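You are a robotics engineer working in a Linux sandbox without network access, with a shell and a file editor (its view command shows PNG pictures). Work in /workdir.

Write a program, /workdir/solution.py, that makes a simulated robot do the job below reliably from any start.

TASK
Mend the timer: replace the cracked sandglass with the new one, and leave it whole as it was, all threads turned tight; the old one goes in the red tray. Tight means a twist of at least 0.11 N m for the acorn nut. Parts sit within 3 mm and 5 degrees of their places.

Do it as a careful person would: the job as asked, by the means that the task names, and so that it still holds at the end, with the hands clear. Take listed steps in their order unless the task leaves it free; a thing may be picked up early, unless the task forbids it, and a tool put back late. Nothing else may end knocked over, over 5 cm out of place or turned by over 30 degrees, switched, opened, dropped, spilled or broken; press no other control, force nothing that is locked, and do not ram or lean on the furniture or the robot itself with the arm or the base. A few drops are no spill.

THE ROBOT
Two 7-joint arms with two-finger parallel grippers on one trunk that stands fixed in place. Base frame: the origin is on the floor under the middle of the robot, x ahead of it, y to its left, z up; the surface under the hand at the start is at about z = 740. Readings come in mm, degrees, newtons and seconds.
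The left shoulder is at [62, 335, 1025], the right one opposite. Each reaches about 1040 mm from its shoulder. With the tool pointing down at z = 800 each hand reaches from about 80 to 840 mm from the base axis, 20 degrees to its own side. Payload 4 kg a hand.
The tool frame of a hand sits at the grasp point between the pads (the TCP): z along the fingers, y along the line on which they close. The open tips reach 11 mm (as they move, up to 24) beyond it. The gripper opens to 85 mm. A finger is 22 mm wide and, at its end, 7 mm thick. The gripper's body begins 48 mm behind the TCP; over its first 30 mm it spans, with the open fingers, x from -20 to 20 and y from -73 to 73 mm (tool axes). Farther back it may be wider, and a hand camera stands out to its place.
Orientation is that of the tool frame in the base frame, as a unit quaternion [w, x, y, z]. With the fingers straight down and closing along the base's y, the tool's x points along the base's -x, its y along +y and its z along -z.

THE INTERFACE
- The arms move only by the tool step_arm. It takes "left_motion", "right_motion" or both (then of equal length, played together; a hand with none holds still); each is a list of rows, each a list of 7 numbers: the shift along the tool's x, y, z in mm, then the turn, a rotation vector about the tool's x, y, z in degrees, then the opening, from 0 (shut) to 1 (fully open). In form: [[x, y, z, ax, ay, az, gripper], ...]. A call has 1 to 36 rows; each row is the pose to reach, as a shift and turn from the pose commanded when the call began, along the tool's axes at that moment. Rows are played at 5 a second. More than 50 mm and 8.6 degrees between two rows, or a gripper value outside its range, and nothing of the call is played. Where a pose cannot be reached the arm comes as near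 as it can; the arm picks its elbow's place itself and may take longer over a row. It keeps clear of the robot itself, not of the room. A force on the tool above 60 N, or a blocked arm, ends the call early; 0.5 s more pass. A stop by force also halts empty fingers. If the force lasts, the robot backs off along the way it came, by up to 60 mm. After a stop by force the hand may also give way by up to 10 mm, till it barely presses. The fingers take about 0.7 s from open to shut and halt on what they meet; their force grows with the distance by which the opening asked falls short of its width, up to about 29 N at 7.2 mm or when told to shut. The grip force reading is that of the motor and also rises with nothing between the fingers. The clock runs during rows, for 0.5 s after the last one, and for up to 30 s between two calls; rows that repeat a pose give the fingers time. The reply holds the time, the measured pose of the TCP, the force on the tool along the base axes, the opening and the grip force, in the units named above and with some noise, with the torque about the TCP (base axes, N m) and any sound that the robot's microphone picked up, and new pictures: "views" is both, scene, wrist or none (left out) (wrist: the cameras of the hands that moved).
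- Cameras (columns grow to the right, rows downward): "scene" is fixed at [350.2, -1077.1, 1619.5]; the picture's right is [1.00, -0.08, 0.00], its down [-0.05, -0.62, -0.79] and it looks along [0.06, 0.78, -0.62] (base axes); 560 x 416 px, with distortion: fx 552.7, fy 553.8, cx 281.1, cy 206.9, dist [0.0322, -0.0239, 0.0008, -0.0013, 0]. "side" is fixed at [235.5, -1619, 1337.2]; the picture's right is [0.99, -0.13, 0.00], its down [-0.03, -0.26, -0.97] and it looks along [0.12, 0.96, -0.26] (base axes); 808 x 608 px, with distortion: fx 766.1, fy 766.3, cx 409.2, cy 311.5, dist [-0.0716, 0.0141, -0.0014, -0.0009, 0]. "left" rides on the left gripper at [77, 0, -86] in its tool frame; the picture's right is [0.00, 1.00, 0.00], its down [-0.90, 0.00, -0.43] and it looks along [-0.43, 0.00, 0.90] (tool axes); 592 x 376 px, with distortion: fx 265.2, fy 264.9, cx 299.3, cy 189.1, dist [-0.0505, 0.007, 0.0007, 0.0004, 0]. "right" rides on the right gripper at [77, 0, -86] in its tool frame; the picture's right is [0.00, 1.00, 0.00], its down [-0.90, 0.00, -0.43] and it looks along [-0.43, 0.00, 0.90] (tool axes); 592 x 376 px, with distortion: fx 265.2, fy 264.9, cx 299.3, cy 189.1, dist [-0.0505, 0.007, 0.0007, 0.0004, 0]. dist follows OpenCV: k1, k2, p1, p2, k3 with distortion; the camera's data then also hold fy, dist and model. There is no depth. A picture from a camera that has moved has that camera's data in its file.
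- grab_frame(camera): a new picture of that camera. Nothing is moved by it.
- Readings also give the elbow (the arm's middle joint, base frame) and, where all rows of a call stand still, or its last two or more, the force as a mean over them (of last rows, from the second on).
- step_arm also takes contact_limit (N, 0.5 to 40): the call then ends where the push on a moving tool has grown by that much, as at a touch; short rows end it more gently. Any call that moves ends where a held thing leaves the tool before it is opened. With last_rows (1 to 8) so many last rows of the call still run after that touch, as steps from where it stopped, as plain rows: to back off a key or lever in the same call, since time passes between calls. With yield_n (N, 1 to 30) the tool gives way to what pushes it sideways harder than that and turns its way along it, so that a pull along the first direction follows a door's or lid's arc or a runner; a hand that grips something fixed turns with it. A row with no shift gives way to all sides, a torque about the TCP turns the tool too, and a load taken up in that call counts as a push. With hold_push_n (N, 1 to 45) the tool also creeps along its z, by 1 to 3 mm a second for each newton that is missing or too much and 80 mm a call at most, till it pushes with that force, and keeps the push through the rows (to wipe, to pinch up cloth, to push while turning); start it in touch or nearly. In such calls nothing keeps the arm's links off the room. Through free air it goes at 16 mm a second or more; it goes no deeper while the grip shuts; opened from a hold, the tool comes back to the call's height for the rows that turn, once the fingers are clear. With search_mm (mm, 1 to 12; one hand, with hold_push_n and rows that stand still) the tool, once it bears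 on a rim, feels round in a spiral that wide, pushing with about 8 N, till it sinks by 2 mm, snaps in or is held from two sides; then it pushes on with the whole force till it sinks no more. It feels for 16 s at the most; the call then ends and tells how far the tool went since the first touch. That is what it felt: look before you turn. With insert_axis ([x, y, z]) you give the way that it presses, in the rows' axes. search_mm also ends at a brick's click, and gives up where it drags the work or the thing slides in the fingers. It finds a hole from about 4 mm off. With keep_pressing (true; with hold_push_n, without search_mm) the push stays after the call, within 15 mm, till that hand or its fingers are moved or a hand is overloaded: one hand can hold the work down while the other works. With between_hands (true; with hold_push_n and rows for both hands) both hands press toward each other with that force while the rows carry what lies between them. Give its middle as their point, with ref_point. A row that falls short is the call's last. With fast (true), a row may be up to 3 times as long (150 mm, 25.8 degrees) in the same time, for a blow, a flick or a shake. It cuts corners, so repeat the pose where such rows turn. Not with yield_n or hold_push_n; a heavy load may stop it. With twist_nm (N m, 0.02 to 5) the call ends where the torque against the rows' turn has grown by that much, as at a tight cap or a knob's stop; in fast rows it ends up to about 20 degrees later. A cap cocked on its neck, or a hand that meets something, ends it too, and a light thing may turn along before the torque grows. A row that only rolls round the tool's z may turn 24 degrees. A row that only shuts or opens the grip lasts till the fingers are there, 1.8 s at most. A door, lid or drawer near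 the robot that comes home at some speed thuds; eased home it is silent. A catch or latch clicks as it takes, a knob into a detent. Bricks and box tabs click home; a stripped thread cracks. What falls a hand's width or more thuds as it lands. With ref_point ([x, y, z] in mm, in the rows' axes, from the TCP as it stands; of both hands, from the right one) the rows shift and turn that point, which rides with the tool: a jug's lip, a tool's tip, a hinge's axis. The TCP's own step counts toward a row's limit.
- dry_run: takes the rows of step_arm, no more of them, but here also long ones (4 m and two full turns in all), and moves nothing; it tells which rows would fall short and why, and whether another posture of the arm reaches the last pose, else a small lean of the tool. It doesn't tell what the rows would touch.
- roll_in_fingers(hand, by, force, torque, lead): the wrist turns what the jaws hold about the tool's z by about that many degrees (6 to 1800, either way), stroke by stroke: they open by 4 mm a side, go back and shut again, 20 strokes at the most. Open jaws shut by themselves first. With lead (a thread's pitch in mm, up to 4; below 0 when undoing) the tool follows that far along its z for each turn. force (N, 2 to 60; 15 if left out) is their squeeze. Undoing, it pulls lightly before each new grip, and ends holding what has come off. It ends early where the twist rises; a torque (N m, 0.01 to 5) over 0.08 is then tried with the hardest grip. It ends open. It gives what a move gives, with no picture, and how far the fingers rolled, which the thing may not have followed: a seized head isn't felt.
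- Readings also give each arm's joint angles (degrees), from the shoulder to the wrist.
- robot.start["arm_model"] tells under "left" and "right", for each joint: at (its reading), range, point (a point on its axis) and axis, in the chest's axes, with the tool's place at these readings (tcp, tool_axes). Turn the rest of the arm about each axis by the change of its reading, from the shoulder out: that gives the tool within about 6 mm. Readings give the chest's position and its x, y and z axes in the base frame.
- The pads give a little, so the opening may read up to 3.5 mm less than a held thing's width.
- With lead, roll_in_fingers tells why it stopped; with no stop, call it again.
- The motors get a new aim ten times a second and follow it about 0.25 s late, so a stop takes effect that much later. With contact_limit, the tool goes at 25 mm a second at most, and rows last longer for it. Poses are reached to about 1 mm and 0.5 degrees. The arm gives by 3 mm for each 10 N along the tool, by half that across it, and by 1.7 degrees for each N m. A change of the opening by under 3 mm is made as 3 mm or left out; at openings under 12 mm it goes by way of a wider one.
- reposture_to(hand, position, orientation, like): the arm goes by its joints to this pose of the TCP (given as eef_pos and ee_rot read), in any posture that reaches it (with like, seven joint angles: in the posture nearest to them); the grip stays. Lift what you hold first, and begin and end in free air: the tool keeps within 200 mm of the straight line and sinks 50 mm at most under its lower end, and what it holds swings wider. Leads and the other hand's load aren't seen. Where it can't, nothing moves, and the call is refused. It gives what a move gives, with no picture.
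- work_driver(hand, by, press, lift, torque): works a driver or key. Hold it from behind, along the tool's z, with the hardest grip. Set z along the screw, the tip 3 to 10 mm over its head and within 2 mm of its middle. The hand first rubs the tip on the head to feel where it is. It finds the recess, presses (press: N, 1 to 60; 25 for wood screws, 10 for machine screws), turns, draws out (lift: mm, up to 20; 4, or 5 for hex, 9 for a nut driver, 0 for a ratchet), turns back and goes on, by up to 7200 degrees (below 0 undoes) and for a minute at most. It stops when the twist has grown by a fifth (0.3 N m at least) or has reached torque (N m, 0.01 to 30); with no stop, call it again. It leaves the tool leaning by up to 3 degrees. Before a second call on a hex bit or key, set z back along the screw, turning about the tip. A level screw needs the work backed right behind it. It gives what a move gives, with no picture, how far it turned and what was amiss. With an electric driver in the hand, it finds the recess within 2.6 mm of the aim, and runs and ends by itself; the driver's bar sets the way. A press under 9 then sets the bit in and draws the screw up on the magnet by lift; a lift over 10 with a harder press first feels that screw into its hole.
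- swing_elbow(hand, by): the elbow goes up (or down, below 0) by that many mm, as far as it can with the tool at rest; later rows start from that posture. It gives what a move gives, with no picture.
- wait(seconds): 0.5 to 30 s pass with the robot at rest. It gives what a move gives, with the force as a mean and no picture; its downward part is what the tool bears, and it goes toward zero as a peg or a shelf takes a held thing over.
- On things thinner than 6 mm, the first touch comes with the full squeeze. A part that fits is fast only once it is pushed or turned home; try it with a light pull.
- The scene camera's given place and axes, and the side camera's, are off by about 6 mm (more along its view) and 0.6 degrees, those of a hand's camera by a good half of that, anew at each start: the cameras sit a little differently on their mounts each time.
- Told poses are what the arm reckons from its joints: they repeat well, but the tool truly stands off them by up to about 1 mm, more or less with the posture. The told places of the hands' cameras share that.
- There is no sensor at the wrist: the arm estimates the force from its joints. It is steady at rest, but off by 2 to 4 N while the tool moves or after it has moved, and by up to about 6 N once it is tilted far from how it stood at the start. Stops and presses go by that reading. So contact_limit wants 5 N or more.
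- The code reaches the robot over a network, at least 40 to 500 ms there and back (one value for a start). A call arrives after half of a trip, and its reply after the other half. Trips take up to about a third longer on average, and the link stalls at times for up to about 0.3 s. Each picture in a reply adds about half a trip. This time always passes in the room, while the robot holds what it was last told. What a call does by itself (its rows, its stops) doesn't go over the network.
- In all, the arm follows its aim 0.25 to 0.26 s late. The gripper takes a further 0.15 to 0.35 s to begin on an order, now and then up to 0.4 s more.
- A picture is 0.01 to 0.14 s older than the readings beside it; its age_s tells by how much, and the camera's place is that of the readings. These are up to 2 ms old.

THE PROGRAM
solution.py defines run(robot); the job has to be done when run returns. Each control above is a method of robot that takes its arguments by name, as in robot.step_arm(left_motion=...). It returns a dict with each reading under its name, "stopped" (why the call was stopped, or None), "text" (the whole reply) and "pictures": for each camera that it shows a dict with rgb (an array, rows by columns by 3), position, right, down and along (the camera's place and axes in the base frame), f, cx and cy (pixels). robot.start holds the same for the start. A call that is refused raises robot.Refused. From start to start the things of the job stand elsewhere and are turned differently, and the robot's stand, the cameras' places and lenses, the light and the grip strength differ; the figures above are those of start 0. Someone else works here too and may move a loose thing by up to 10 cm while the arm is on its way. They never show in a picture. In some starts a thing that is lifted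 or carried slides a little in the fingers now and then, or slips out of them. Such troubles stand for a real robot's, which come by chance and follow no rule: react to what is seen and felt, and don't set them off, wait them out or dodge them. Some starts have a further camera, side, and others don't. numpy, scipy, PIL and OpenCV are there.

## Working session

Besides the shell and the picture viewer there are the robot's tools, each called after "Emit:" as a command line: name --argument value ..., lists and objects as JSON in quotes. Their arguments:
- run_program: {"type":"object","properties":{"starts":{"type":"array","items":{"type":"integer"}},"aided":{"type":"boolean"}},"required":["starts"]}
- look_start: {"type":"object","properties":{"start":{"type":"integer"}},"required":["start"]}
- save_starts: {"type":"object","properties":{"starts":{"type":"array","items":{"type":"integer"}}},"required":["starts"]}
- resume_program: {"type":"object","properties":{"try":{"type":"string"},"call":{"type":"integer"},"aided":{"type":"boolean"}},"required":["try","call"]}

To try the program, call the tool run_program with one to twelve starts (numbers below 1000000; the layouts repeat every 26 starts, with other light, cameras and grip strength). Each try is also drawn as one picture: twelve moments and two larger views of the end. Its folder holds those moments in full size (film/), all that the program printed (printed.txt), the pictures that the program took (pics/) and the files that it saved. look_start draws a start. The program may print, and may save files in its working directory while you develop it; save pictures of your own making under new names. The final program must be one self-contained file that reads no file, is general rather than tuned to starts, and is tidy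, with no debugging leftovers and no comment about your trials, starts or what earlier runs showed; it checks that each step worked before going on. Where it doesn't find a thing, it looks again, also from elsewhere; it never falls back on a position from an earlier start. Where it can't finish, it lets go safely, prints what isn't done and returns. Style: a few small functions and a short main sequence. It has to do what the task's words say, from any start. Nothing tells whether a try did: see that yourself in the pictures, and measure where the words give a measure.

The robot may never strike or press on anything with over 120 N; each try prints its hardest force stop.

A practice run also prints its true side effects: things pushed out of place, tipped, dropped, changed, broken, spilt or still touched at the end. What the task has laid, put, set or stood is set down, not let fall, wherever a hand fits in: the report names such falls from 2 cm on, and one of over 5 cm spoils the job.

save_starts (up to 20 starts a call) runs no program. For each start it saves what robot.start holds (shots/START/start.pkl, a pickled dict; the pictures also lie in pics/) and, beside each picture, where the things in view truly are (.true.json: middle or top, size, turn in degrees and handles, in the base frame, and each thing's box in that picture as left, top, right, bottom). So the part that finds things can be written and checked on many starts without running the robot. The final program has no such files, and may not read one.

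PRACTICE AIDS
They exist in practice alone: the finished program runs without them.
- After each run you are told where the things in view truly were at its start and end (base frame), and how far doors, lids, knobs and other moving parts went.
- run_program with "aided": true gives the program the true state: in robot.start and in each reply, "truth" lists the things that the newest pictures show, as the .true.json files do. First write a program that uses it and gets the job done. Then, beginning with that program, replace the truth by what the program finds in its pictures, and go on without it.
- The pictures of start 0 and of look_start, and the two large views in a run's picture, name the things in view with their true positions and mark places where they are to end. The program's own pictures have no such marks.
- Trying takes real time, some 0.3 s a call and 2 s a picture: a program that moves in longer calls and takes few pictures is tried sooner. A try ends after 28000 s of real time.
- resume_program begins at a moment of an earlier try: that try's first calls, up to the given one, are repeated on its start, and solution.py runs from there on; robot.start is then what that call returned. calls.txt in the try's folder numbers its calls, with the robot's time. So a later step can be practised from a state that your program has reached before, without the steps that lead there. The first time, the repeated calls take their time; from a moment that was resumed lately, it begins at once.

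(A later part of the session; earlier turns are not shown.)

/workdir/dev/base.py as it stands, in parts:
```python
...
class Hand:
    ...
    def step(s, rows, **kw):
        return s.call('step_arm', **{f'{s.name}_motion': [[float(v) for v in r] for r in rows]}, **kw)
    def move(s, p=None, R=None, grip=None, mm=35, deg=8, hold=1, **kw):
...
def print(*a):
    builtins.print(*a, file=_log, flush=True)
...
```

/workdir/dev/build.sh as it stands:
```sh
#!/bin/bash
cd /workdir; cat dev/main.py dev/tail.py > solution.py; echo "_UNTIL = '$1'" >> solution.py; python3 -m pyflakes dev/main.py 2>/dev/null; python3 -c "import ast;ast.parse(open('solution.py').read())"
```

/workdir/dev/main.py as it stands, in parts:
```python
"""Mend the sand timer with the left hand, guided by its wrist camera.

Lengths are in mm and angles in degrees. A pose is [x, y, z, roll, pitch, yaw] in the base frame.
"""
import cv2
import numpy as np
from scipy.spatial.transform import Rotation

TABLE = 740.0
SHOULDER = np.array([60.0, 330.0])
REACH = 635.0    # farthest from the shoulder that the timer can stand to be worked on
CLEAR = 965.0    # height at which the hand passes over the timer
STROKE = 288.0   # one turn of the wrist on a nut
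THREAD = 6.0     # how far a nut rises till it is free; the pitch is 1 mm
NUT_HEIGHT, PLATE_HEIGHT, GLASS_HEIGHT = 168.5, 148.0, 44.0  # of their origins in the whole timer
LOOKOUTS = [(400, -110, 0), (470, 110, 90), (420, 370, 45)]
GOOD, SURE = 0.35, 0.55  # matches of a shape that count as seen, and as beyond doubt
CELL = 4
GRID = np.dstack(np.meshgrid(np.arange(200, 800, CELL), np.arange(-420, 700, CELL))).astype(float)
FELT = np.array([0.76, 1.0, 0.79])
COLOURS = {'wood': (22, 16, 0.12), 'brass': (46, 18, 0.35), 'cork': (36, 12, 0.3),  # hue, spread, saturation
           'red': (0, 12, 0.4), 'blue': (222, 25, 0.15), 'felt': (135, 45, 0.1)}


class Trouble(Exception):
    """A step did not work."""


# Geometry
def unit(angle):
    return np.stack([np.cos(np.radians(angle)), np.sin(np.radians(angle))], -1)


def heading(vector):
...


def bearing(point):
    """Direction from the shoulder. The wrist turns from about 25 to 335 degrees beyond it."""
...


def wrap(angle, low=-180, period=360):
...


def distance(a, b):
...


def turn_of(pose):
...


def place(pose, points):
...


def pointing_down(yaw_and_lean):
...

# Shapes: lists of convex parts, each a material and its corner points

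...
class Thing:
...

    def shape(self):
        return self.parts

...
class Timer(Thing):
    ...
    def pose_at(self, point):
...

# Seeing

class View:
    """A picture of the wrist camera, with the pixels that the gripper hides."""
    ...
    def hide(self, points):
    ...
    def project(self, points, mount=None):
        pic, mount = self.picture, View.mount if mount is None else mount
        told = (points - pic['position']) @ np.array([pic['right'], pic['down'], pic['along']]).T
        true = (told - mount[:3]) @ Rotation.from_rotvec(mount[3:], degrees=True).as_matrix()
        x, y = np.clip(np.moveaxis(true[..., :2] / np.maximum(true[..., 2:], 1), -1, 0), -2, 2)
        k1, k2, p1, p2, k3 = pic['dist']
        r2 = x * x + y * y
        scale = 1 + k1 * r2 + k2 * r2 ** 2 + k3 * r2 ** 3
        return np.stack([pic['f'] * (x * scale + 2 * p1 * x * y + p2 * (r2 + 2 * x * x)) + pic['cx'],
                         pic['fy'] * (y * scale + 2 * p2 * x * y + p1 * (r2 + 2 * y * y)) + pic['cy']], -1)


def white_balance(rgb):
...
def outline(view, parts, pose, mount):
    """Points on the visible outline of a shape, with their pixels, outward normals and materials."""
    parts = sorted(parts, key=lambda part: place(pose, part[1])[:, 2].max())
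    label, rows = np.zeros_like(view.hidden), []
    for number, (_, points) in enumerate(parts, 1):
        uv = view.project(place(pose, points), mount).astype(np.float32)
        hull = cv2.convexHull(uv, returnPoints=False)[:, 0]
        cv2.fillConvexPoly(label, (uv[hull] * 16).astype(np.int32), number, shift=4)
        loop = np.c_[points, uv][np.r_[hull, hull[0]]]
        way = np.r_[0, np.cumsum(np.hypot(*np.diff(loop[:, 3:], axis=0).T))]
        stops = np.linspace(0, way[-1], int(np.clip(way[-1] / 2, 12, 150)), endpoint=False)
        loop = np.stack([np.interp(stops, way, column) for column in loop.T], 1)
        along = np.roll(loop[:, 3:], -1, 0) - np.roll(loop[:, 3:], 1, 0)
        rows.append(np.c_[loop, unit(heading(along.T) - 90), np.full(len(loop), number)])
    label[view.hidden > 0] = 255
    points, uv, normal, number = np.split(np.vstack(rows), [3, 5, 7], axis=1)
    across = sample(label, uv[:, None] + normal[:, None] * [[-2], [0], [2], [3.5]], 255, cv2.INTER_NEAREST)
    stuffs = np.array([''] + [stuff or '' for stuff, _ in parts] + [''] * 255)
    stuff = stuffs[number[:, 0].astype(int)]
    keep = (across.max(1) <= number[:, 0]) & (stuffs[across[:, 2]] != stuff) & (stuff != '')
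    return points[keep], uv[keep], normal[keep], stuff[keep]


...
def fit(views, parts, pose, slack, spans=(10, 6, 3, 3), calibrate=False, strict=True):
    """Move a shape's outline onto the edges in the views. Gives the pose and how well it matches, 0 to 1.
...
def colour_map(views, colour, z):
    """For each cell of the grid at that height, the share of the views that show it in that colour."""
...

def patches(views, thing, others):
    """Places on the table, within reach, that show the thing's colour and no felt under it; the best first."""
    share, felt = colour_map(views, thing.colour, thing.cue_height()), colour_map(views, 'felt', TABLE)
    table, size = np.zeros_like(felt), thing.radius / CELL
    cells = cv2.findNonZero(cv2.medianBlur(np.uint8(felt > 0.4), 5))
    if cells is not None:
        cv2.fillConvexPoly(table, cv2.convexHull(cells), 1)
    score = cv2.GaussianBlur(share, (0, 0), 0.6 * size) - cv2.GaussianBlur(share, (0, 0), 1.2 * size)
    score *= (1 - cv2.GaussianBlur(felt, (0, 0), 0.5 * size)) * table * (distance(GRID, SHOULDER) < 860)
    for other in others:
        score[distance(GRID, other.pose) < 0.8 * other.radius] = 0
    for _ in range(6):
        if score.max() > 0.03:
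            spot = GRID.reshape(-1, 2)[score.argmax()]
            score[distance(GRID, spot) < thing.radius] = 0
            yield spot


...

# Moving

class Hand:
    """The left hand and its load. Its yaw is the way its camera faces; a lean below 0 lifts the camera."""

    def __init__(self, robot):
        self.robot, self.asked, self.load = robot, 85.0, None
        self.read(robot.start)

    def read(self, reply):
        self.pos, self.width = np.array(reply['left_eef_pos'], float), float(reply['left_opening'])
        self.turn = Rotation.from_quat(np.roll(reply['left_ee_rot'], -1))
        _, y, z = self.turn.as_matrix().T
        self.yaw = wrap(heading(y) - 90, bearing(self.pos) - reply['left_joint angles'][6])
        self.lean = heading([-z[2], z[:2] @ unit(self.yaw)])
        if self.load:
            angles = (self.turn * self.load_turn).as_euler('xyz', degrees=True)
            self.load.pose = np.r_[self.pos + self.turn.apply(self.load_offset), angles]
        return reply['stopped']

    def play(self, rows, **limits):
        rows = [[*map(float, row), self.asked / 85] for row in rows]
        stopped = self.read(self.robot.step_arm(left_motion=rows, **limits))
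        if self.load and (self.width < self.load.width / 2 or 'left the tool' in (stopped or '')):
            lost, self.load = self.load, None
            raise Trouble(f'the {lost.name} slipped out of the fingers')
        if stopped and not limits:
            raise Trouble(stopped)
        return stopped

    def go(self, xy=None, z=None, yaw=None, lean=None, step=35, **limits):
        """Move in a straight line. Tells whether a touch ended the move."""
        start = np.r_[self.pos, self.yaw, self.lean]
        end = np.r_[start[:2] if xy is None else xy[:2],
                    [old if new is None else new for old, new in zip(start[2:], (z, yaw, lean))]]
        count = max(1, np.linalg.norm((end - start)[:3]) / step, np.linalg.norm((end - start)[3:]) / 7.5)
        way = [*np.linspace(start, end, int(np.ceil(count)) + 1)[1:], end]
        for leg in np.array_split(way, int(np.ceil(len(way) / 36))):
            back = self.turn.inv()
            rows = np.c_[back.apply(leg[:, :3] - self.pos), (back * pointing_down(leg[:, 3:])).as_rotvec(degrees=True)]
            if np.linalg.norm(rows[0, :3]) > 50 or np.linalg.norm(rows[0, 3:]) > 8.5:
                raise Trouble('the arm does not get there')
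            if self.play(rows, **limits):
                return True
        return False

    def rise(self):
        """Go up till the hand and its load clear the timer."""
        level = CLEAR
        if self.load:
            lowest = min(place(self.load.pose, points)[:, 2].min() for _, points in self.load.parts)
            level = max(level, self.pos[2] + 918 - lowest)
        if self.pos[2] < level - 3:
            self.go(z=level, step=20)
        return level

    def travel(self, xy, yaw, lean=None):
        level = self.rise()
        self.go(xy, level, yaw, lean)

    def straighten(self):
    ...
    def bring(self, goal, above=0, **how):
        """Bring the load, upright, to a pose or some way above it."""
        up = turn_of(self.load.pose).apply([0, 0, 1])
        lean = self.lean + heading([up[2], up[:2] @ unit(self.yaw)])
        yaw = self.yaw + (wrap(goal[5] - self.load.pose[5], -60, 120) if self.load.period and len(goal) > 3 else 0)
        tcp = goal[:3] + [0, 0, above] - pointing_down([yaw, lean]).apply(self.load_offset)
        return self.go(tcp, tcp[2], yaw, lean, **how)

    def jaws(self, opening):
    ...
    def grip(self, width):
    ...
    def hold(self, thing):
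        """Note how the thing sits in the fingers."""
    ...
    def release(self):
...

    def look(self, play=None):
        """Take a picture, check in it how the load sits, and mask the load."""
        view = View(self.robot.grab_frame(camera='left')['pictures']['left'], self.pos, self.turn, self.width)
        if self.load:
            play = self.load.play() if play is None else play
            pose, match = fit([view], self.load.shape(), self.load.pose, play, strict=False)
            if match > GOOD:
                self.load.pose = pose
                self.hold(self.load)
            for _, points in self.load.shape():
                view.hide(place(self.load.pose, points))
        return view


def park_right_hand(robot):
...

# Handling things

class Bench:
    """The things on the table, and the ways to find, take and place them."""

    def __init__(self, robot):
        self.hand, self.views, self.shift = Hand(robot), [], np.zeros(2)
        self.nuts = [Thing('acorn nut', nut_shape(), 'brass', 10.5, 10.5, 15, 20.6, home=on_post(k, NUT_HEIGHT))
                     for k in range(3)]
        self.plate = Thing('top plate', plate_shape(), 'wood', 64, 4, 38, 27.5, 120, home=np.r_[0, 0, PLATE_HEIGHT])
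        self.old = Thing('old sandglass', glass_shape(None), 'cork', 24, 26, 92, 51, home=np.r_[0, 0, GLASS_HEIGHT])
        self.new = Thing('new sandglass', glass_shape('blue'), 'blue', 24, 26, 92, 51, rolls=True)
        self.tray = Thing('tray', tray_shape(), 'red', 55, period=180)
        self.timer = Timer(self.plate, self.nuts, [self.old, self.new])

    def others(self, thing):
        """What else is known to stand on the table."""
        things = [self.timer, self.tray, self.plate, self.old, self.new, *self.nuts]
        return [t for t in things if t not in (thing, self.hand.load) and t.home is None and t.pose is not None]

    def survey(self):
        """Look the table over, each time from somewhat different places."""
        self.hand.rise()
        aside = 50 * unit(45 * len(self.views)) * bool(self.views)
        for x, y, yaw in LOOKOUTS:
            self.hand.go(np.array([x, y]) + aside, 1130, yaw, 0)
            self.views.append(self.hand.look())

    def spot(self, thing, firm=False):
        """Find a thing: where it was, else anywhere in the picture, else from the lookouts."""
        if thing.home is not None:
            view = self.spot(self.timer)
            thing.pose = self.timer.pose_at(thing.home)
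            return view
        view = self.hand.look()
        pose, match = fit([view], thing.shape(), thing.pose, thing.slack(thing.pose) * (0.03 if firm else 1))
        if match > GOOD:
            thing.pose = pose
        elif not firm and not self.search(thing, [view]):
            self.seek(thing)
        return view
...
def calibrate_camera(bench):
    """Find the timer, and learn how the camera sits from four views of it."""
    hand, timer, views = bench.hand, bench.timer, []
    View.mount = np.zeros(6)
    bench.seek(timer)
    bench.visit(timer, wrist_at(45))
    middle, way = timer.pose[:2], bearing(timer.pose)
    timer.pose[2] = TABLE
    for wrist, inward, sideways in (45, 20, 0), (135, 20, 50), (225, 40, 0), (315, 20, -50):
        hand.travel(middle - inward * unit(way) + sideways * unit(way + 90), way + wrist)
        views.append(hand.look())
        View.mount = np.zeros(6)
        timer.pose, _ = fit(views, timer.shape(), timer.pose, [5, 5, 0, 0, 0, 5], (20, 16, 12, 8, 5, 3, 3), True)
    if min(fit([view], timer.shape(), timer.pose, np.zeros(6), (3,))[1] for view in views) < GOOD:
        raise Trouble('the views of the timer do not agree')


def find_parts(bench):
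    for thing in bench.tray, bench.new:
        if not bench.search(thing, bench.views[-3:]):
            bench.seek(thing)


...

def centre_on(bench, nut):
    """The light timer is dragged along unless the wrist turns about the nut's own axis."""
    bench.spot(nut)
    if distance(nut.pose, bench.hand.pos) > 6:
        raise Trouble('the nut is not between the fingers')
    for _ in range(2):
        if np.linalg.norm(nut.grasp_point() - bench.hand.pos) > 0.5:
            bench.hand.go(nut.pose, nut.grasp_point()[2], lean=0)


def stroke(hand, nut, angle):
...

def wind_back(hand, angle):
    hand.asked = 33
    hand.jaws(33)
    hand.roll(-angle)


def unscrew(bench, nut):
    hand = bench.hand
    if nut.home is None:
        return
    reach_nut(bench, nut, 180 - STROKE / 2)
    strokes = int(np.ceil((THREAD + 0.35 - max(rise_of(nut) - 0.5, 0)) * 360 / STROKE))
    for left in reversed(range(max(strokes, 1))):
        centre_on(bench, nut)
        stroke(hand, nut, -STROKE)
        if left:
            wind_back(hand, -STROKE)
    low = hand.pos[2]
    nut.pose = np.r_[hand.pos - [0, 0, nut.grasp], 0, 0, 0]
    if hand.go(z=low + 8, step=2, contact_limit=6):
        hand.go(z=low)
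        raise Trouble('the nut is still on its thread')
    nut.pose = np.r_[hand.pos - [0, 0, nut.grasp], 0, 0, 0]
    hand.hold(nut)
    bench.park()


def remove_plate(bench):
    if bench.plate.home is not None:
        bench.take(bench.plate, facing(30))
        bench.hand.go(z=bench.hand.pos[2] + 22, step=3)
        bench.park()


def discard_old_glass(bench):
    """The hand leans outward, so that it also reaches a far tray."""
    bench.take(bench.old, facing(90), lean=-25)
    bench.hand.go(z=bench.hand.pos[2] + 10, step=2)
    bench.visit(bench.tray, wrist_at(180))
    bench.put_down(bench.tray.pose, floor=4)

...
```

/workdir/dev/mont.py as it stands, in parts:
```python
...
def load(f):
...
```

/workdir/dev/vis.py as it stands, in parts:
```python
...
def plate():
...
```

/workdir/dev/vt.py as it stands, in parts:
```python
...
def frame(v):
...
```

```bash
cd /workdir; cp dev/main.py dev/main_v2.py; python3 - <<'E'
src=open('dev/main_v2.py').read()
def between(a,b): return src[src.index(a):src.index(b)]

head='''"""Mend the sand timer with the left hand, guided by its wrist camera.

Lengths are in mm and angles in degrees. A pose is [x, y, z, roll, pitch, yaw] in the base frame.
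"""
from contextlib import suppress

import cv2
import numpy as np
from scipy.spatial.transform import Rotation

TABLE = 740.0
SHOULDER = np.array([60.0, 330.0])
REACH = 635.0    # farthest from the shoulder that the timer can stand to be worked on
CLEAR = 965.0    # height at which the hand passes over the timer
SLANT = 30.0     # lean of the hand on a thing that lies or is hard to get at
STROKE = 288.0   # one turn of the wrist on a nut
THREAD = 6.0     # how far a nut rises till it is free; the pitch is 1 mm
TORQUE = 0.16    # N m, to which the nuts are tightened
LOOKOUTS = [(400, -110, 0), (470, 110, 90), (490, 380, 90)]
GOOD, SURE = 0.35, 0.75  # matches of a shape that count as seen, and as beyond doubt
CELL = 4
GRID = np.dstack(np.meshgrid(np.arange(200, 800, CELL), np.arange(-420, 700, CELL))).astype(float)
FELT = np.array([0.76, 1.0, 0.79])
COLOURS = {'wood': (22, 16, 0.12), 'brass': (46, 18, 0.35), 'cork': (36, 12, 0.3),  # hue, spread, saturation
           'red': (0, 12, 0.4), 'blue': (222, 25, 0.15), 'felt': (135, 45, 0.1)}


'''
geometry=between('class Trouble','# Shapes')

things='''# The things. A shape is a list of convex parts, each a material (None for clear glass) and its corner points.

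def lathe(stuff, rings, at=(0, 0, 0), sides=60):
    circle = unit(np.arange(sides) * 360 / sides)
    return stuff, np.vstack([np.c_[r * circle, np.full(sides, z)] for r, z in rings]) + at


def on_post(k, z):
    return np.r_[50 * unit(90 + 120 * k), z]


class Thing:
    """A loose thing: how it looks, how it is gripped, and where it was last seen."""
    rest = TABLE               # height of its origin when it is on the table
    grasp = width = 0          # where on its axis it is gripped, and how wide it is there
    side_grasp = None          # the point at which it is gripped when it lies, if it can lie
    period = 0                 # the turn after which it looks the same, unless it is round
    cue = 0                    # where on its axis its colour shows
    play = (2, 2, 3, 2, 2, 2)  # how far it may shift in the fingers
    seat = home = None         # its point in the whole timer, and its present one while it is on the timer
    pose = None

    def shape(self):
        return self.parts

    def corners(self):
        return place(self.pose, np.vstack([points for _, points in self.shape()]))

    def axis(self):
        return turn_of(self.pose).apply([0, 0, 1])

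    def lies(self):
        return self.axis()[2] < 0.7

    def settle(self, floor=0):
        """Note that it has come to rest."""
        roll, yaw = (90, heading(self.axis()) + 90) if self.lies() else (0, self.pose[5])
        self.pose = np.r_[self.pose[:2], self.rest + floor, roll, 0, yaw]

    def grasp_point(self, yaw=0, lean=0):
        """On a low thing, a leaning hand stands back so that its fingertips meet it."""
        point = place(self.pose, self.side_grasp if self.lies() else [0, 0, self.grasp])
        return point + (self.width < 30) * lean / SLANT * np.r_[-12 * unit(yaw), 2.5]

    def cue_height(self):
        return self.rest + 5

    def slack(self, pose):
        """How far each number of its pose may be off when it is at rest."""
        return np.array([4, 4, 0, 0, 0, 5 if pose[3] or self.period else 0])

    def guesses(self, spot, floor):
        """The poses that it may have if its colour shows at a spot."""
        yaw, half = 0 if self.pose is None else self.pose[5], self.period / 2
        for turn in np.arange(-half, half + 1, 10):
            yield np.r_[spot, self.rest + floor, 0, 0, yaw + turn]
        for turn in range(0, 360, 15) if self.side_grasp else ():
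            yield np.r_[spot - self.cue * unit(turn - 90), self.rest + floor, 90, 0, turn]


class Nut(Thing):
    name, colour, radius = 'acorn nut', 'brass', 10.5
    rest, grasp, width, side_grasp = TABLE + 10.5, 15, 20.6, (0, 15, 0)
    play = (0, 0, 3, 0, 0, 0)  # it is too small to show more than its sliding down
    parts = [lathe('brass', [(10.5, -10.5), (10.5, 2.5)]),
             lathe('brass', [(9.25 * c, 2.5 + 9 * s) for c, s in unit(np.arange(0, 90, 12))])]

    def __init__(self, post):
        self.seat = self.home = on_post(post, 168.5)

    def rise(self):
        return self.home[2] - self.seat[2]


class Plate(Thing):
    name, colour, radius = 'top plate', 'wood', 64
    rest, grasp, width, period = TABLE + 4, 38, 27.5, 120
    seat = home = np.array([0, 0, 148.0])
    parts = [lathe('wood', [(62.5, 0), (64, 1.5), (64, 8.5), (62.5, 10)], sides=120),
             lathe(None, [(14, 10), (14, 33), (10, 37)]),
             *(lathe('hole', [(3.4, 10.1)], on_post(k, 0)) for k in range(3))]


class Glass(Thing):
    radius, rest, grasp, width, side_grasp = 24, TABLE + 25.5, 92, 51, (0, 3, 78)
    play = (2, 2, 3, 2, 2, 0)
    seat = np.array([0, 0, 44.0])

    def __init__(self, name, sand=None, home=None):
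        bulb = [(20, -19), (24.5, -12), (25.75, -4), (25.6, 4), (22.4, 12), (18.2, 20), (13, 28), (3, 39)]
        self.name, self.home = name, home
        self.colour, self.cue = (sand, 0) if sand else ('cork', -22)
        self.parts = [lathe('cork', [(20, -26), (20, -19.3)]), lathe(sand, [(r - 0.75, z) for r, z in bulb]),
                      lathe(None, [(r, 78 - z) for r, z in bulb]), lathe('cork', [(20, 97.3), (20, 104)])]

    def slack(self, pose):
        """It may stand on its board."""
        return super().slack(pose) + [0, 0, 0.3 if pose[3] else 4, 0, 0, 0]


class Tray(Thing):
    name, colour, radius, period = 'tray', 'red', 55, 180
    parts = [('red', np.array([(x, y, z) for x in range(-90, 91, 10) for y in range(-60, 61, 10) for z in (0, 30)
                               if abs(x) == 90 or abs(y) == 60], float))]


class Timer(Thing):
    """The frame, with the parts that are on it."""
    name, colour, radius = 'timer', 'wood', 64
    grasp, width, period = 186, 27.5, 120
    parts = [lathe('wood', [(65.9, 0), (65.9, 8), (63, 18)], sides=120)]

    def __init__(self, plate, nuts, glasses):
        self.plate, self.nuts, self.glasses = plate, nuts, glasses

'''+between("    def shape(self):\n        if self.plate.home is None",'# Seeing')

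seeing=between('# Seeing','def patches')
seeing=seeing.replace("key=lambda part: place(pose, part[1])[:, 2].max())","key=lambda part: place(pose, part[1])[:, 2].max() + 9 * (part[0] == 'hole'))")
seeing=seeing.replace("r2 = x * x + y * y\n","r2 = np.minimum(x * x + y * y, 2.5)\n")
seeing+='''def patches(views, thing, floor):
    """Places on the table, within reach, that show the thing's colour and no felt under it; the best first."""
    share, felt = colour_map(views, thing.colour, thing.cue_height() + floor), colour_map(views, 'felt', TABLE + floor)
    table, size = np.zeros_like(felt), thing.radius / CELL
    cells = cv2.findNonZero(cv2.medianBlur(np.uint8(felt > 0.4), 5))
    if cells is not None:
        cv2.fillConvexPoly(table, cv2.convexHull(cells), 1)
    score = cv2.GaussianBlur(share, (0, 0), 0.6 * size) - cv2.GaussianBlur(share, (0, 0), 1.2 * size)
    score *= (1 - cv2.GaussianBlur(felt, (0, 0), 0.5 * size)) * table * (distance(GRID, SHOULDER) < 860)
    for _ in range(6):
        if score.max() > 0.03:
            spot = GRID.reshape(-1, 2)[score.argmax()]
            score[distance(GRID, spot) < thing.radius] = 0
            yield spot


def find(views, thing, floor=0, least=GOOD):
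    """Try the thing's shape on the patches of its colour. Notes the best pose, and tells whether there is one."""
    found = False
    for spot in patches(views, thing, floor):
        fits = [fit(views, thing.shape(), guess, 2 * thing.slack(guess), (12, 8, 4))
                for guess in thing.guesses(spot, floor)]
        pose = max(fits, key=lambda result: result[1])[0]
        pose, match = fit(views, thing.shape(), pose, thing.slack(pose), (4, 3))
        if match > least:
            thing.pose, least, found = pose, match, True
        if match > SURE:
            break
    return found


'''

moving='''# Moving

class Hand:
    """The left hand and its load. Its yaw is the way its camera faces; a lean below 0 lifts the camera."""

    def __init__(self, robot):
        self.robot, self.asked, self.load, self.lost = robot, 85.0, None, None
        self.read(robot.start)

'''+between('    def read(self, reply)','    def play(self, rows')+'''    def play(self, rows, **limits):
        rows = [[*map(float, row), self.asked / 85] for row in rows]
        stopped = self.read(self.robot.step_arm(left_motion=rows, **limits))
        if self.load and (self.width < self.load.width / 2 or 'left the tool' in (stopped or '')):
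            self.lost, self.load = self.load, None
            raise Trouble(f'the {self.lost.name} slipped out of the fingers')
        if stopped and not limits:
            raise Trouble(stopped)
        return stopped

    def go(self, xy=None, z=None, yaw=None, lean=None, step=35, **limits):
        """Move in a straight line. Tells whether a touch ended the move."""
        askew = (pointing_down([self.yaw, self.lean]).inv() * self.turn).as_rotvec(degrees=True)
        start = np.r_[self.pos, self.yaw, self.lean, askew]
        end = np.r_[start[:2] if xy is None else xy[:2],
                    [old if new is None else new for old, new in zip(start[2:], (z, yaw, lean))], 0, 0, 0]
        length, turn, twist = map(np.linalg.norm, np.split(end - start, [3, 5]))
        way = [*np.linspace(start, end, int(max(length / step, (turn + twist) / 7.5)) + 2)[1:], end]
        for leg in np.array_split(way, int(np.ceil(len(way) / 36))):
            back = self.turn.inv()
            turns = back * pointing_down(leg[:, 3:5]) * Rotation.from_rotvec(leg[:, 5:], degrees=True)
            if self.play(np.c_[back.apply(leg[:, :3] - self.pos), turns.as_rotvec(degrees=True)], **limits):
                return True
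        return False

    def rise(self):
        """Go up till the hand and its load clear the timer."""
        level = max(CLEAR, self.pos[2] + 918 - self.load.corners()[:, 2].min()) if self.load else CLEAR
        if self.pos[2] < level - 3:
            self.go(z=level, step=20)
        return level

    def travel(self, xy, yaw, lean=None):
        level = self.rise()
        self.go(xy, level, yaw, lean)

    def straighten(self):
        """Go up, and bring the arm back to its plain posture by way of a place near the shoulder."""
        self.go(z=max(self.rise(), 1060))
        self.go(SHOULDER + 315 * unit(-30), 1100, 150, 0)
        with suppress(self.robot.Refused):
            self.read(self.robot.reposture_to(
                hand='left', position=[*map(float, SHOULDER + 465 * unit(-30)), 1100], like=[30, 25, 0, 70, 0, 85, 0],
                orientation=np.roll(pointing_down([150, 0]).as_quat(), 1).tolist()))

    def bring(self, goal, above=0, **how):
        """Bring the load, upright or level as it is, to a pose or some way above it."""
        axis = self.load.axis()
        tilt = [axis[2], axis[:2] @ unit(self.yaw)]
        lean = self.lean + (wrap(heading(tilt), -45, 90) if np.hypot(*tilt) > 0.5 else 0)
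'''+between("        yaw = self.yaw + (wrap(goal[5]",'    def look(self')+between('    def look(self','# Handling things').replace("self.load.play() if","self.load.play if")

handling='''# Handling things

def facing(offset, period=120):
    """A choice of the hand's yaw: at an offset to a thing's own, and near the middle of the wrist's range."""
    return lambda thing: wrap(thing.pose[5] + offset, bearing(thing.pose) + 180 - period / 2, period)


def wrist_at(angle):
    return lambda thing: bearing(thing.pose) + angle


class Bench:
    """The things on the table, and the ways to find, take and place them."""

    def __init__(self, robot):
        self.hand, self.views, self.surveys = Hand(robot), [], 0
        self.plate, self.tray, self.nuts = Plate(), Tray(), [Nut(post) for post in range(3)]
        self.old, self.new = Glass('old sandglass', home=Glass.seat), Glass('new sandglass', sand='blue')
        self.timer = Timer(self.plate, self.nuts, [self.old, self.new])
        self.origin = np.zeros(6)  # the pose in which the timer is to be left

    def others(self, thing):
        """What else is known to stand on the table."""
        things = [self.timer, self.tray, self.plate, self.old, self.new, *self.nuts]
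        return [t for t in things if t not in (thing, self.hand.load) and t.home is None and t.pose is not None]

    def survey(self):
        """Look the table over, each time from somewhat different places."""
        self.hand.rise()
        aside = 50 * unit(45 * self.surveys) * bool(self.surveys)
        self.views, self.surveys = [], self.surveys + 3
        for x, y, yaw in LOOKOUTS:
            self.hand.go(np.array([x, y]) + aside, 1130, yaw, 0)
            self.views.append(self.hand.look())

    def search(self, thing, views, least=GOOD):
        """Look for a thing in pictures, but not where they show other things."""
        for other in self.others(thing):
            for view in views if other is not self.tray else ():
                view.hide(other.corners())
        return find(views, thing, least=least)

    def seek(self, thing):
        self.survey()
        if not self.search(thing, self.views):
            raise Trouble(f'the {thing.name} is nowhere to be seen')

    def spot(self, thing, firm=False):
        """Find a thing: where it was, else anywhere in the picture, else from the lookouts."""
        if thing.home is not None:
            view = self.spot(self.timer)
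            thing.pose = self.timer.pose_at(thing.home)
            return view
        view, before = self.hand.look(), thing.pose
        pose, match = fit([view], thing.shape(), before, thing.slack(before) * (0.03 if firm else 1))
        if match > GOOD:
            thing.pose = pose
        if match < SURE and not firm and not self.search(thing, [view], max(match, GOOD) + 0.15) and match <= GOOD:
            self.seek(thing)
        if thing is self.timer and distance(thing.pose, before) > 30:  # someone wants it there
            self.origin = self.origin + thing.pose - before
        return view

    def gauge(self, part, view):
        """Measure how high a part sits on the timer. Tells whether it is there at all."""
        guess = self.timer.pose_at(part.home)
        pose, match = fit([view], part.shape(), guess, [0, 0, 3, 0, 0, 0])
        if match < GOOD or abs(pose[2] - guess[2]) > 9:
            return False
        part.home, part.pose = part.home + (pose - guess)[:3], pose
        return True

    def trace(self, thing):
        """See whether a thing that got lost has landed on the timer. If not, it is to be looked for on the table."""
        hand, timer = self.hand, self.timer
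        thing.settle()
        if thing is timer or distance(thing.pose, timer.pose) > 120:
            return
        hand.go(timer.pose, 1060, wrist_at(180)(timer), 0)
        view = hand.look()
        for height in 0, 6, 17:
            thing.home = thing.seat + [0, 0, height]
            if self.gauge(thing, view):
                return
        thing.home = None
        if thing in self.nuts:
            for nut in self.nuts:
                if nut.home is not None:
                    nut.pose = timer.pose_at(nut.home)
                    view.hide(nut.corners())
            if find([view], thing, floor=158) and distance(thing.pose, timer.pose) > timer.radius:
                thing.settle()

    def visit(self, thing, yaw, lean=None, aside=0):
        """Go over or beside a thing, till it is seen where it was expected. yaw is a function of the thing."""
        for _ in range(4):
            if thing.home is not None:
                thing.pose = self.timer.pose_at(thing.home)
            expected, side = thing.grasp_point(), unit(yaw(thing) + 90)
            stand = expected[:2] + aside * side * (-1 if side @ unit(bearing(expected)) > 0 else 1)
            self.hand.travel(stand, yaw(thing), lean)
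            self.spot(thing)
            if distance(thing.grasp_point(), expected) < 12 and distance(self.hand.pos, stand) < 30:
                return
        raise Trouble(f'the hand does not get to the {thing.name}')

    def room(self, thing, yaw, lean):
        """How far the hand, taken as a few balls, keeps from other things and from the ends of the wrist's range."""
        half, points = thing.width / 2, np.vstack([other.corners() for other in self.others(thing)])
        balls = np.array([(0, half + 10, 10, 13), (0, -half - 10, 10, 13), (0, half + 25, -50, 25),
                          (0, -half - 25, -50, 25), (77, 0, -86, 30), (0, 0, -110, 45), (0, 0, -190, 50)])
        centres = thing.grasp_point(yaw, lean) + pointing_down([yaw, lean]).apply(balls[:, :3])
        gaps = [distance(points[points[:, 2] > centre[2] - size], centre).min(initial=999) - size
                for centre, size in zip(centres, balls[:, 3])]
        return min(*gaps, (140 - abs(yaw - bearing(thing.pose) - 180)) / 4)

    def take(self, thing, yaw, lean):
        """Come down on a thing that has just been seen, grip it and lift it a little."""
        hand, before, point = self.hand, thing.pose, thing.grasp_point(yaw(thing), lean)
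        hand.asked = thing.width + 20
        hand.travel(point, yaw(thing), lean)
        if hand.pos[2] > point[2] + 70:
            if hand.go(z=point[2] + 50, contact_limit=10):
                raise Trouble(f'something is in the way to the {thing.name}')
            self.spot(thing)
        point = thing.grasp_point(hand.yaw, lean)
        if distance(point, hand.pos) > 15 or abs(wrap(thing.pose - before))[3:].max() > 20:
            raise Trouble(f'the {thing.name} has moved')
        hand.go(point, yaw=wrap(yaw(thing), hand.yaw - 30, 60))
        hand.go(point, point[2], step=5, contact_limit=10)
        hand.grip(thing.width)
        hand.hold(thing)
        hand.look([2, 2, 0, 0, 0, 0] if thing in self.nuts else None)
        hand.go(z=hand.pos[2] + 22, step=2.5)

    def set_up(self, thing):
        """Stand a thing up if it lies and the hand gets at it from the right side; else move it into the open."""
        hand = self.hand
        turns = range(90, 450, 15 if not thing.lies() else 90 if thing in self.nuts else 180)
        rooms = {turn: self.room(thing, facing(turn, 360)(thing), SLANT) for turn in turns}
        if not thing.lies() or rooms[90] <= 0:
            self.take(thing, facing(max(rooms, key=rooms.get), 360), SLANT)
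            self.park()
            return
        self.take(thing, facing(90, 360), SLANT)
        xy = self.free_spot(thing, np.array([515, 450]), behind=(0, 100, 200))
        hand.travel(xy, hand.yaw + bearing(xy) - bearing(hand.pos))
        hand.go(yaw=90)
        hand.go(lean=SLANT - 90)
        self.put_down(xy)

    def approach(self, thing, yaw, lean=0):
        """Go over a thing, having first stood it in the open if it lies or leaves the hand no room."""
        for _ in range(5):
            self.visit(thing, yaw, 0)
            if thing.home is not None or (not thing.lies() and self.room(thing, yaw(thing), lean) > 0):
                return
            self.set_up(thing)
        raise Trouble(f'the {thing.name} does not stand free')

    def fetch(self, thing, yaw, lean=0):
        self.approach(thing, yaw, lean)
        self.take(thing, yaw, lean)

    def free_spot(self, thing, near, behind=(0,)):
        """A place on bare felt with room for the thing, and for the hand over it or behind it along y."""
        size = distance(thing.corners(), thing.pose).max() if thing.lies() else thing.radius
        felt = cv2.medianBlur(np.uint8(colour_map(self.views, 'felt', TABLE) > 0.3), 3)
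        room = CELL * cv2.distanceTransform(felt, cv2.DIST_L2, 5) - size - 25
        for other in self.others(thing):
            keep_off = 125 if other.grasp > 50 or thing.grasp > 50 or thing.lies() else thing.radius + 30
            for y in behind:
                room = np.minimum(room, distance(GRID + [0, y], other.pose) - other.radius - keep_off)
        room[(abs(distance(GRID, SHOULDER) - 480) > 120) | (GRID[..., 0] > 620)] = -1
        if room.max() <= 0:
            raise Trouble(f'there is no room for the {thing.name}')
        worth = np.where(room > 0, np.minimum(room, 50) - 0.25 * distance(GRID, near), -np.inf)
        return GRID.reshape(-1, 2)[worth.argmax()]

    def put_down(self, where, floor=0):
        """Set the load down at a place or pose."""
        hand, thing = self.hand, self.hand.load
        goal = np.r_[where[:2], thing.rest + floor, where[3:]]
        hand.bring(goal, 40)
        hand.look()
        hand.bring(goal, 14, step=10)
        for _ in range(2):
            touched = hand.bring(goal, -9, step=1.5, contact_limit=8 if thing is self.timer else 6)
            if thing.pose[2] < goal[2] + 3 or not touched:
                break
        if thing.pose[2] > goal[2] + 12:
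            raise Trouble(f'something is under the {thing.name}')
        thing.settle(floor)
        hand.release()

    def park(self):
        thing = self.hand.load
        xy = self.free_spot(thing, self.timer.pose)
        self.hand.travel(xy, bearing(xy) + (90 if thing.lies() else 180))
        self.put_down(xy)

    def seat(self, yaw, depth, tolerance, twist=0):
        """Lower the load by depth into its seat, a nut with a twist onto its thread. The fingers stay shut."""
        hand, timer, thing = self.hand, self.timer, self.hand.load
        point, hides_timer = thing.seat + [0, 0, THREAD * bool(twist)], thing not in self.nuts
        for nudge in (0, 0), (1, 0), (-1, 0), (0, 1), (0, -1):
            self.visit(timer, yaw, aside=120 * hides_timer)
            hand.travel(place(timer.pose, point), yaw(timer))
            for above in depth + 14, depth + 4, depth + 3:
                goal = timer.pose_at(point) + np.r_[1.2 * hand.turn.apply([*nudge, 0]), 0, 0, 0]
                hand.bring(goal, above, step=20)
                if above > depth + 3:
                    self.spot(timer, firm=hides_timer)
            hand.bring(goal, -3, step=1, contact_limit=6)
            hand.roll(twist, lead=2.5)
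            self.spot(timer, firm=hides_timer)
            if thing.pose[2] < place(timer.pose, point)[2] + tolerance:
                hand.load, thing.home = None, point - [0, 0, twist / 360]
                return
            hand.roll(-1.1 * twist, lead=1)
            hand.go(z=hand.pos[2] + depth + 6, step=2)
        raise Trouble(f'the {thing.name} does not go into its place')


# The steps

def calibrate_camera(bench):
    """Find the timer, and learn how the camera sits from four views of it."""
    hand, timer, views = bench.hand, bench.timer, []
    View.mount = np.zeros(6)
    hand.straighten()
'''+between("    bench.seek(timer)\n    bench.visit(timer, wrist_at(45))",'def find_parts').rstrip()+'''
    bench.origin = timer.pose


def find_parts(bench):
    for thing in bench.tray, bench.new:
        if not bench.search(thing, bench.views):
            bench.seek(thing)


def stand_new_glass(bench):
    if bench.new.lies():
        bench.approach(bench.new, facing(90))


def carry_timer(bench, where):
    bench.fetch(bench.timer, facing(30, 60))
    bench.put_down(where)


def draw_timer_near(bench):
    pose = bench.timer.pose
    if distance(pose, SHOULDER) > REACH + 8:
        carry_timer(bench, SHOULDER + REACH * unit(bearing(pose)))


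def return_timer(bench):
    """Put it back if it was drawn near, or has crept under the wrist's strokes."""
    bench.visit(bench.timer, wrist_at(180))
    if distance(bench.timer.pose, bench.origin) > 15 or abs(wrap(bench.timer.pose[5] - bench.origin[5])) > 14:
        carry_timer(bench, bench.origin)


def reach_nut(bench, nut, wrist):
    """Bring the open fingers round a nut on its stud, and measure how high it sits."""
    hand = bench.hand
    hand.asked = 40
    bench.visit(nut, wrist_at(wrist), 0)
    hand.go(nut.pose, nut.grasp_point()[2] + 22)
    if not bench.gauge(nut, bench.spot(nut)):
        hand.lost, nut.home = nut, None
        raise Trouble('the nut is not on its stud')
    if distance(nut.pose, hand.pos) > 8:
        raise Trouble('the hand does not get to the nut')
    hand.asked = 33
    hand.go(nut.pose, nut.grasp_point()[2], step=8)


'''+between('def centre_on','def wind_back')+'''def wind_back(hand, angle):
    hand.jaws(33)
    hand.roll(-angle)


def turn_off(bench, nut):
    """Turn a nut till it is free of its thread, and lift it off."""
    hand = bench.hand
    reach_nut(bench, nut, 180 - STROKE / 2)
    strokes = int(np.ceil((THREAD + 0.35 - max(nut.rise() - 0.5, 0)) * 360 / STROKE))
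    for left in reversed(range(max(strokes, 1))):
        centre_on(bench, nut)
        stroke(hand, nut, -STROKE)
        if left:
            wind_back(hand, -STROKE)
    low = hand.pos[2]
    if hand.go(z=low + 8, step=2, contact_limit=6):
        hand.go(z=low)
        raise Trouble('the nut is still on its thread')
    nut.pose = np.r_[hand.pos - [0, 0, nut.grasp], 0, 0, 0]
    hand.hold(nut)


def unscrew(bench, nut):
    if nut.home is None:
        bench.fetch(nut, wrist_at(180))
    else:
        turn_off(bench, nut)
    bench.park()


def remove_plate(bench):
    bench.fetch(bench.plate, facing(30))
    bench.park()


def discard_old_glass(bench):
    """The hand leans outward, so that it also reaches a far tray."""
    bench.fetch(bench.old, facing(90), lean=-25)
    bench.visit(bench.tray, wrist_at(180), -25)
    bench.put_down(bench.tray.pose, floor=4)
    bench.spot(bench.tray)
    bench.spot(bench.old)
    if distance(place(bench.old.pose, [0, 0, 39]), bench.tray.pose) > 55:
        raise Trouble('the old sandglass is not in the tray')


def insert_new_glass(bench):
    bench.fetch(bench.new, facing(90))
    bench.seat(facing(90), depth=6, tolerance=2.5)
    bench.hand.release()


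def replace_plate(bench):
    bench.fetch(bench.plate, facing(30))
    bench.seat(facing(bench.hand.yaw - bench.plate.pose[5]), depth=18, tolerance=2)
    bench.hand.release()


def tighten(bench, nut):
    hand = bench.hand
    centre_on(bench, nut)
    stopped = hand.read(hand.robot.roll_in_fingers(hand='left', by=1080, force=30, torque=TORQUE, lead=1))
    hand.release()
    nut.home = nut.seat
    if 'torque asked' not in (stopped or ''):
        raise Trouble('the nut has not come tight')
    if not bench.gauge(nut, bench.spot(nut)) or nut.rise() > 2.5:
        raise Trouble('the nut is not down on the plate')
    nut.home = nut.seat


def screw_on(bench, nut):
    hand = bench.hand
    if nut.home is None:
        bench.fetch(nut, wrist_at(180))
        bench.seat(lambda timer: bearing(place(timer.pose, nut.seat)) + 305, depth=2, tolerance=0.7, twist=270)
        wind_back(hand, STROKE)
    else:
        reach_nut(bench, nut, 180 + STROKE / 2)
        nut.home = nut.home - [0, 0, 1]  # quick strokes must end short of the plate
    while nut.rise() > STROKE / 360 + 0.3:
        centre_on(bench, nut)
        stroke(hand, nut, STROKE)
        wind_back(hand, STROKE)
    tighten(bench, nut)


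def let_go(bench):
    """Set down what the hand carries, get the hand clear, and see where a thing that got lost has landed."""
    hand = bench.hand
    if hand.load is bench.timer:
        bench.put_down(bench.timer.pose)
    if not hand.load:
        hand.release()
    hand.straighten()
    if hand.load:
        bench.survey()
        bench.park()
    if hand.lost:
        bench.trace(hand.lost)
        hand.lost = None


def attempt(bench, step, *arguments):
    """Do a step, letting go and starting over after a trouble. Tells whether it worked."""
    for troubles in range(8):
        try:
            if troubles:
                let_go(bench)
            step(bench, *arguments)
            return True
        except (Trouble, bench.hand.robot.Refused) as trouble:
            print(f'{step.__name__}: {trouble}')
    return False


def run(robot):
    View.gain = white_balance(robot.start['pictures']['left']['rgb'])
    bench = Bench(robot)
    park_right_hand(robot)
    steps = [(calibrate_camera,), (find_parts,), (stand_new_glass,), (draw_timer_near,),
             *((unscrew, nut) for nut in bench.nuts), (remove_plate,), (discard_old_glass,), (insert_new_glass,),
             (replace_plate,), *((screw_on, nut) for nut in bench.nuts), (return_timer,)]
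    while steps and attempt(bench, *steps[0]):
        steps.pop(0)
    attempt(bench, let_go)
    left = dict.fromkeys(step.__name__.replace('_', ' ') for step, *_ in steps)
    print('Not done: ' + ', '.join(left) if left else 'The timer is mended.')
'''
open('dev/main.py','w').write(head+geometry+things+seeing+moving+handling)
E
python3 -m pyflakes dev/main.py; wc -l dev/main.py; awk 'length>120' dev/main.py; cd dev; python3 -c "import main"; sed -n 440,500p main.py
```

```text
917 dev/main.py
        self.play([[0] * 6])

    def roll(self, angle, lead=0):
        """Turn about the fingers' axis, clockwise from above, sinking by lead for each turn."""
        angles = np.linspace(0, angle, int(np.ceil(abs(angle) / 24)) + 1)
        self.play([[0, 0, lead * a / 360, 0, 0, a] for a in angles])

    def grip(self, width):
        self.jaws(0)
        if abs(self.width - width) > 3.5:
            raise Trouble('the fingers did not close on the part')

    def hold(self, thing):
        """Note how the thing sits in the fingers."""
        back = self.turn.inv()
        self.load, thing.home = thing, None
        self.load_offset, self.load_turn = back.apply(thing.pose[:3] - self.pos), back * turn_of(thing.pose)

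    def release(self):
        self.load = None
        self.jaws(self.width + 18)
        self.rise()

    def look(self, play=None):
        """Take a picture, check in it how the load sits, and mask the load."""
        view = View(self.robot.grab_frame(camera='left')['pictures']['left'], self.pos, self.turn, self.width)
        if self.load:
            play = self.load.play if play is None else play
            pose, match = fit([view], self.load.shape(), self.load.pose, play, strict=False)
            if match > GOOD:
                self.load.pose = pose
                self.hold(self.load)
            for _, points in self.load.shape():
                view.hide(place(self.load.pose, points))
        return view


def park_right_hand(robot):
    turn = Rotation.from_quat(np.roll(robot.start['right_ee_rot'], -1))
    shift = turn.inv().apply(np.array([330, -480, 1130]) - robot.start['right_eef_pos'])
    count = int(np.linalg.norm(shift) / 35) + 1
    robot.step_arm(right_motion=[[*map(float, shift * (k + 1) / count), 0, 0, 0, 1] for k in range(count)])


# Handling things

def facing(offset, period=120):
    """A choice of the hand's yaw: at an offset to a thing's own, and near the middle of the wrist's range."""
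    return lambda thing: wrap(thing.pose[5] + offset, bearing(thing.pose) + 180 - period / 2, period)


def wrist_at(angle):
    return lambda thing: bearing(thing.pose) + angle


class Bench:
    """The things on the table, and the ways to find, take and place them."""

    def __init__(self, robot):
        self.hand, self.views, self.surveys = Hand(robot), [], 0
        self.plate, self.tray, self.nuts = Plate(), Tray(), [Nut(post) for post in range(3)]
python3.13: No module named pyflakes
```

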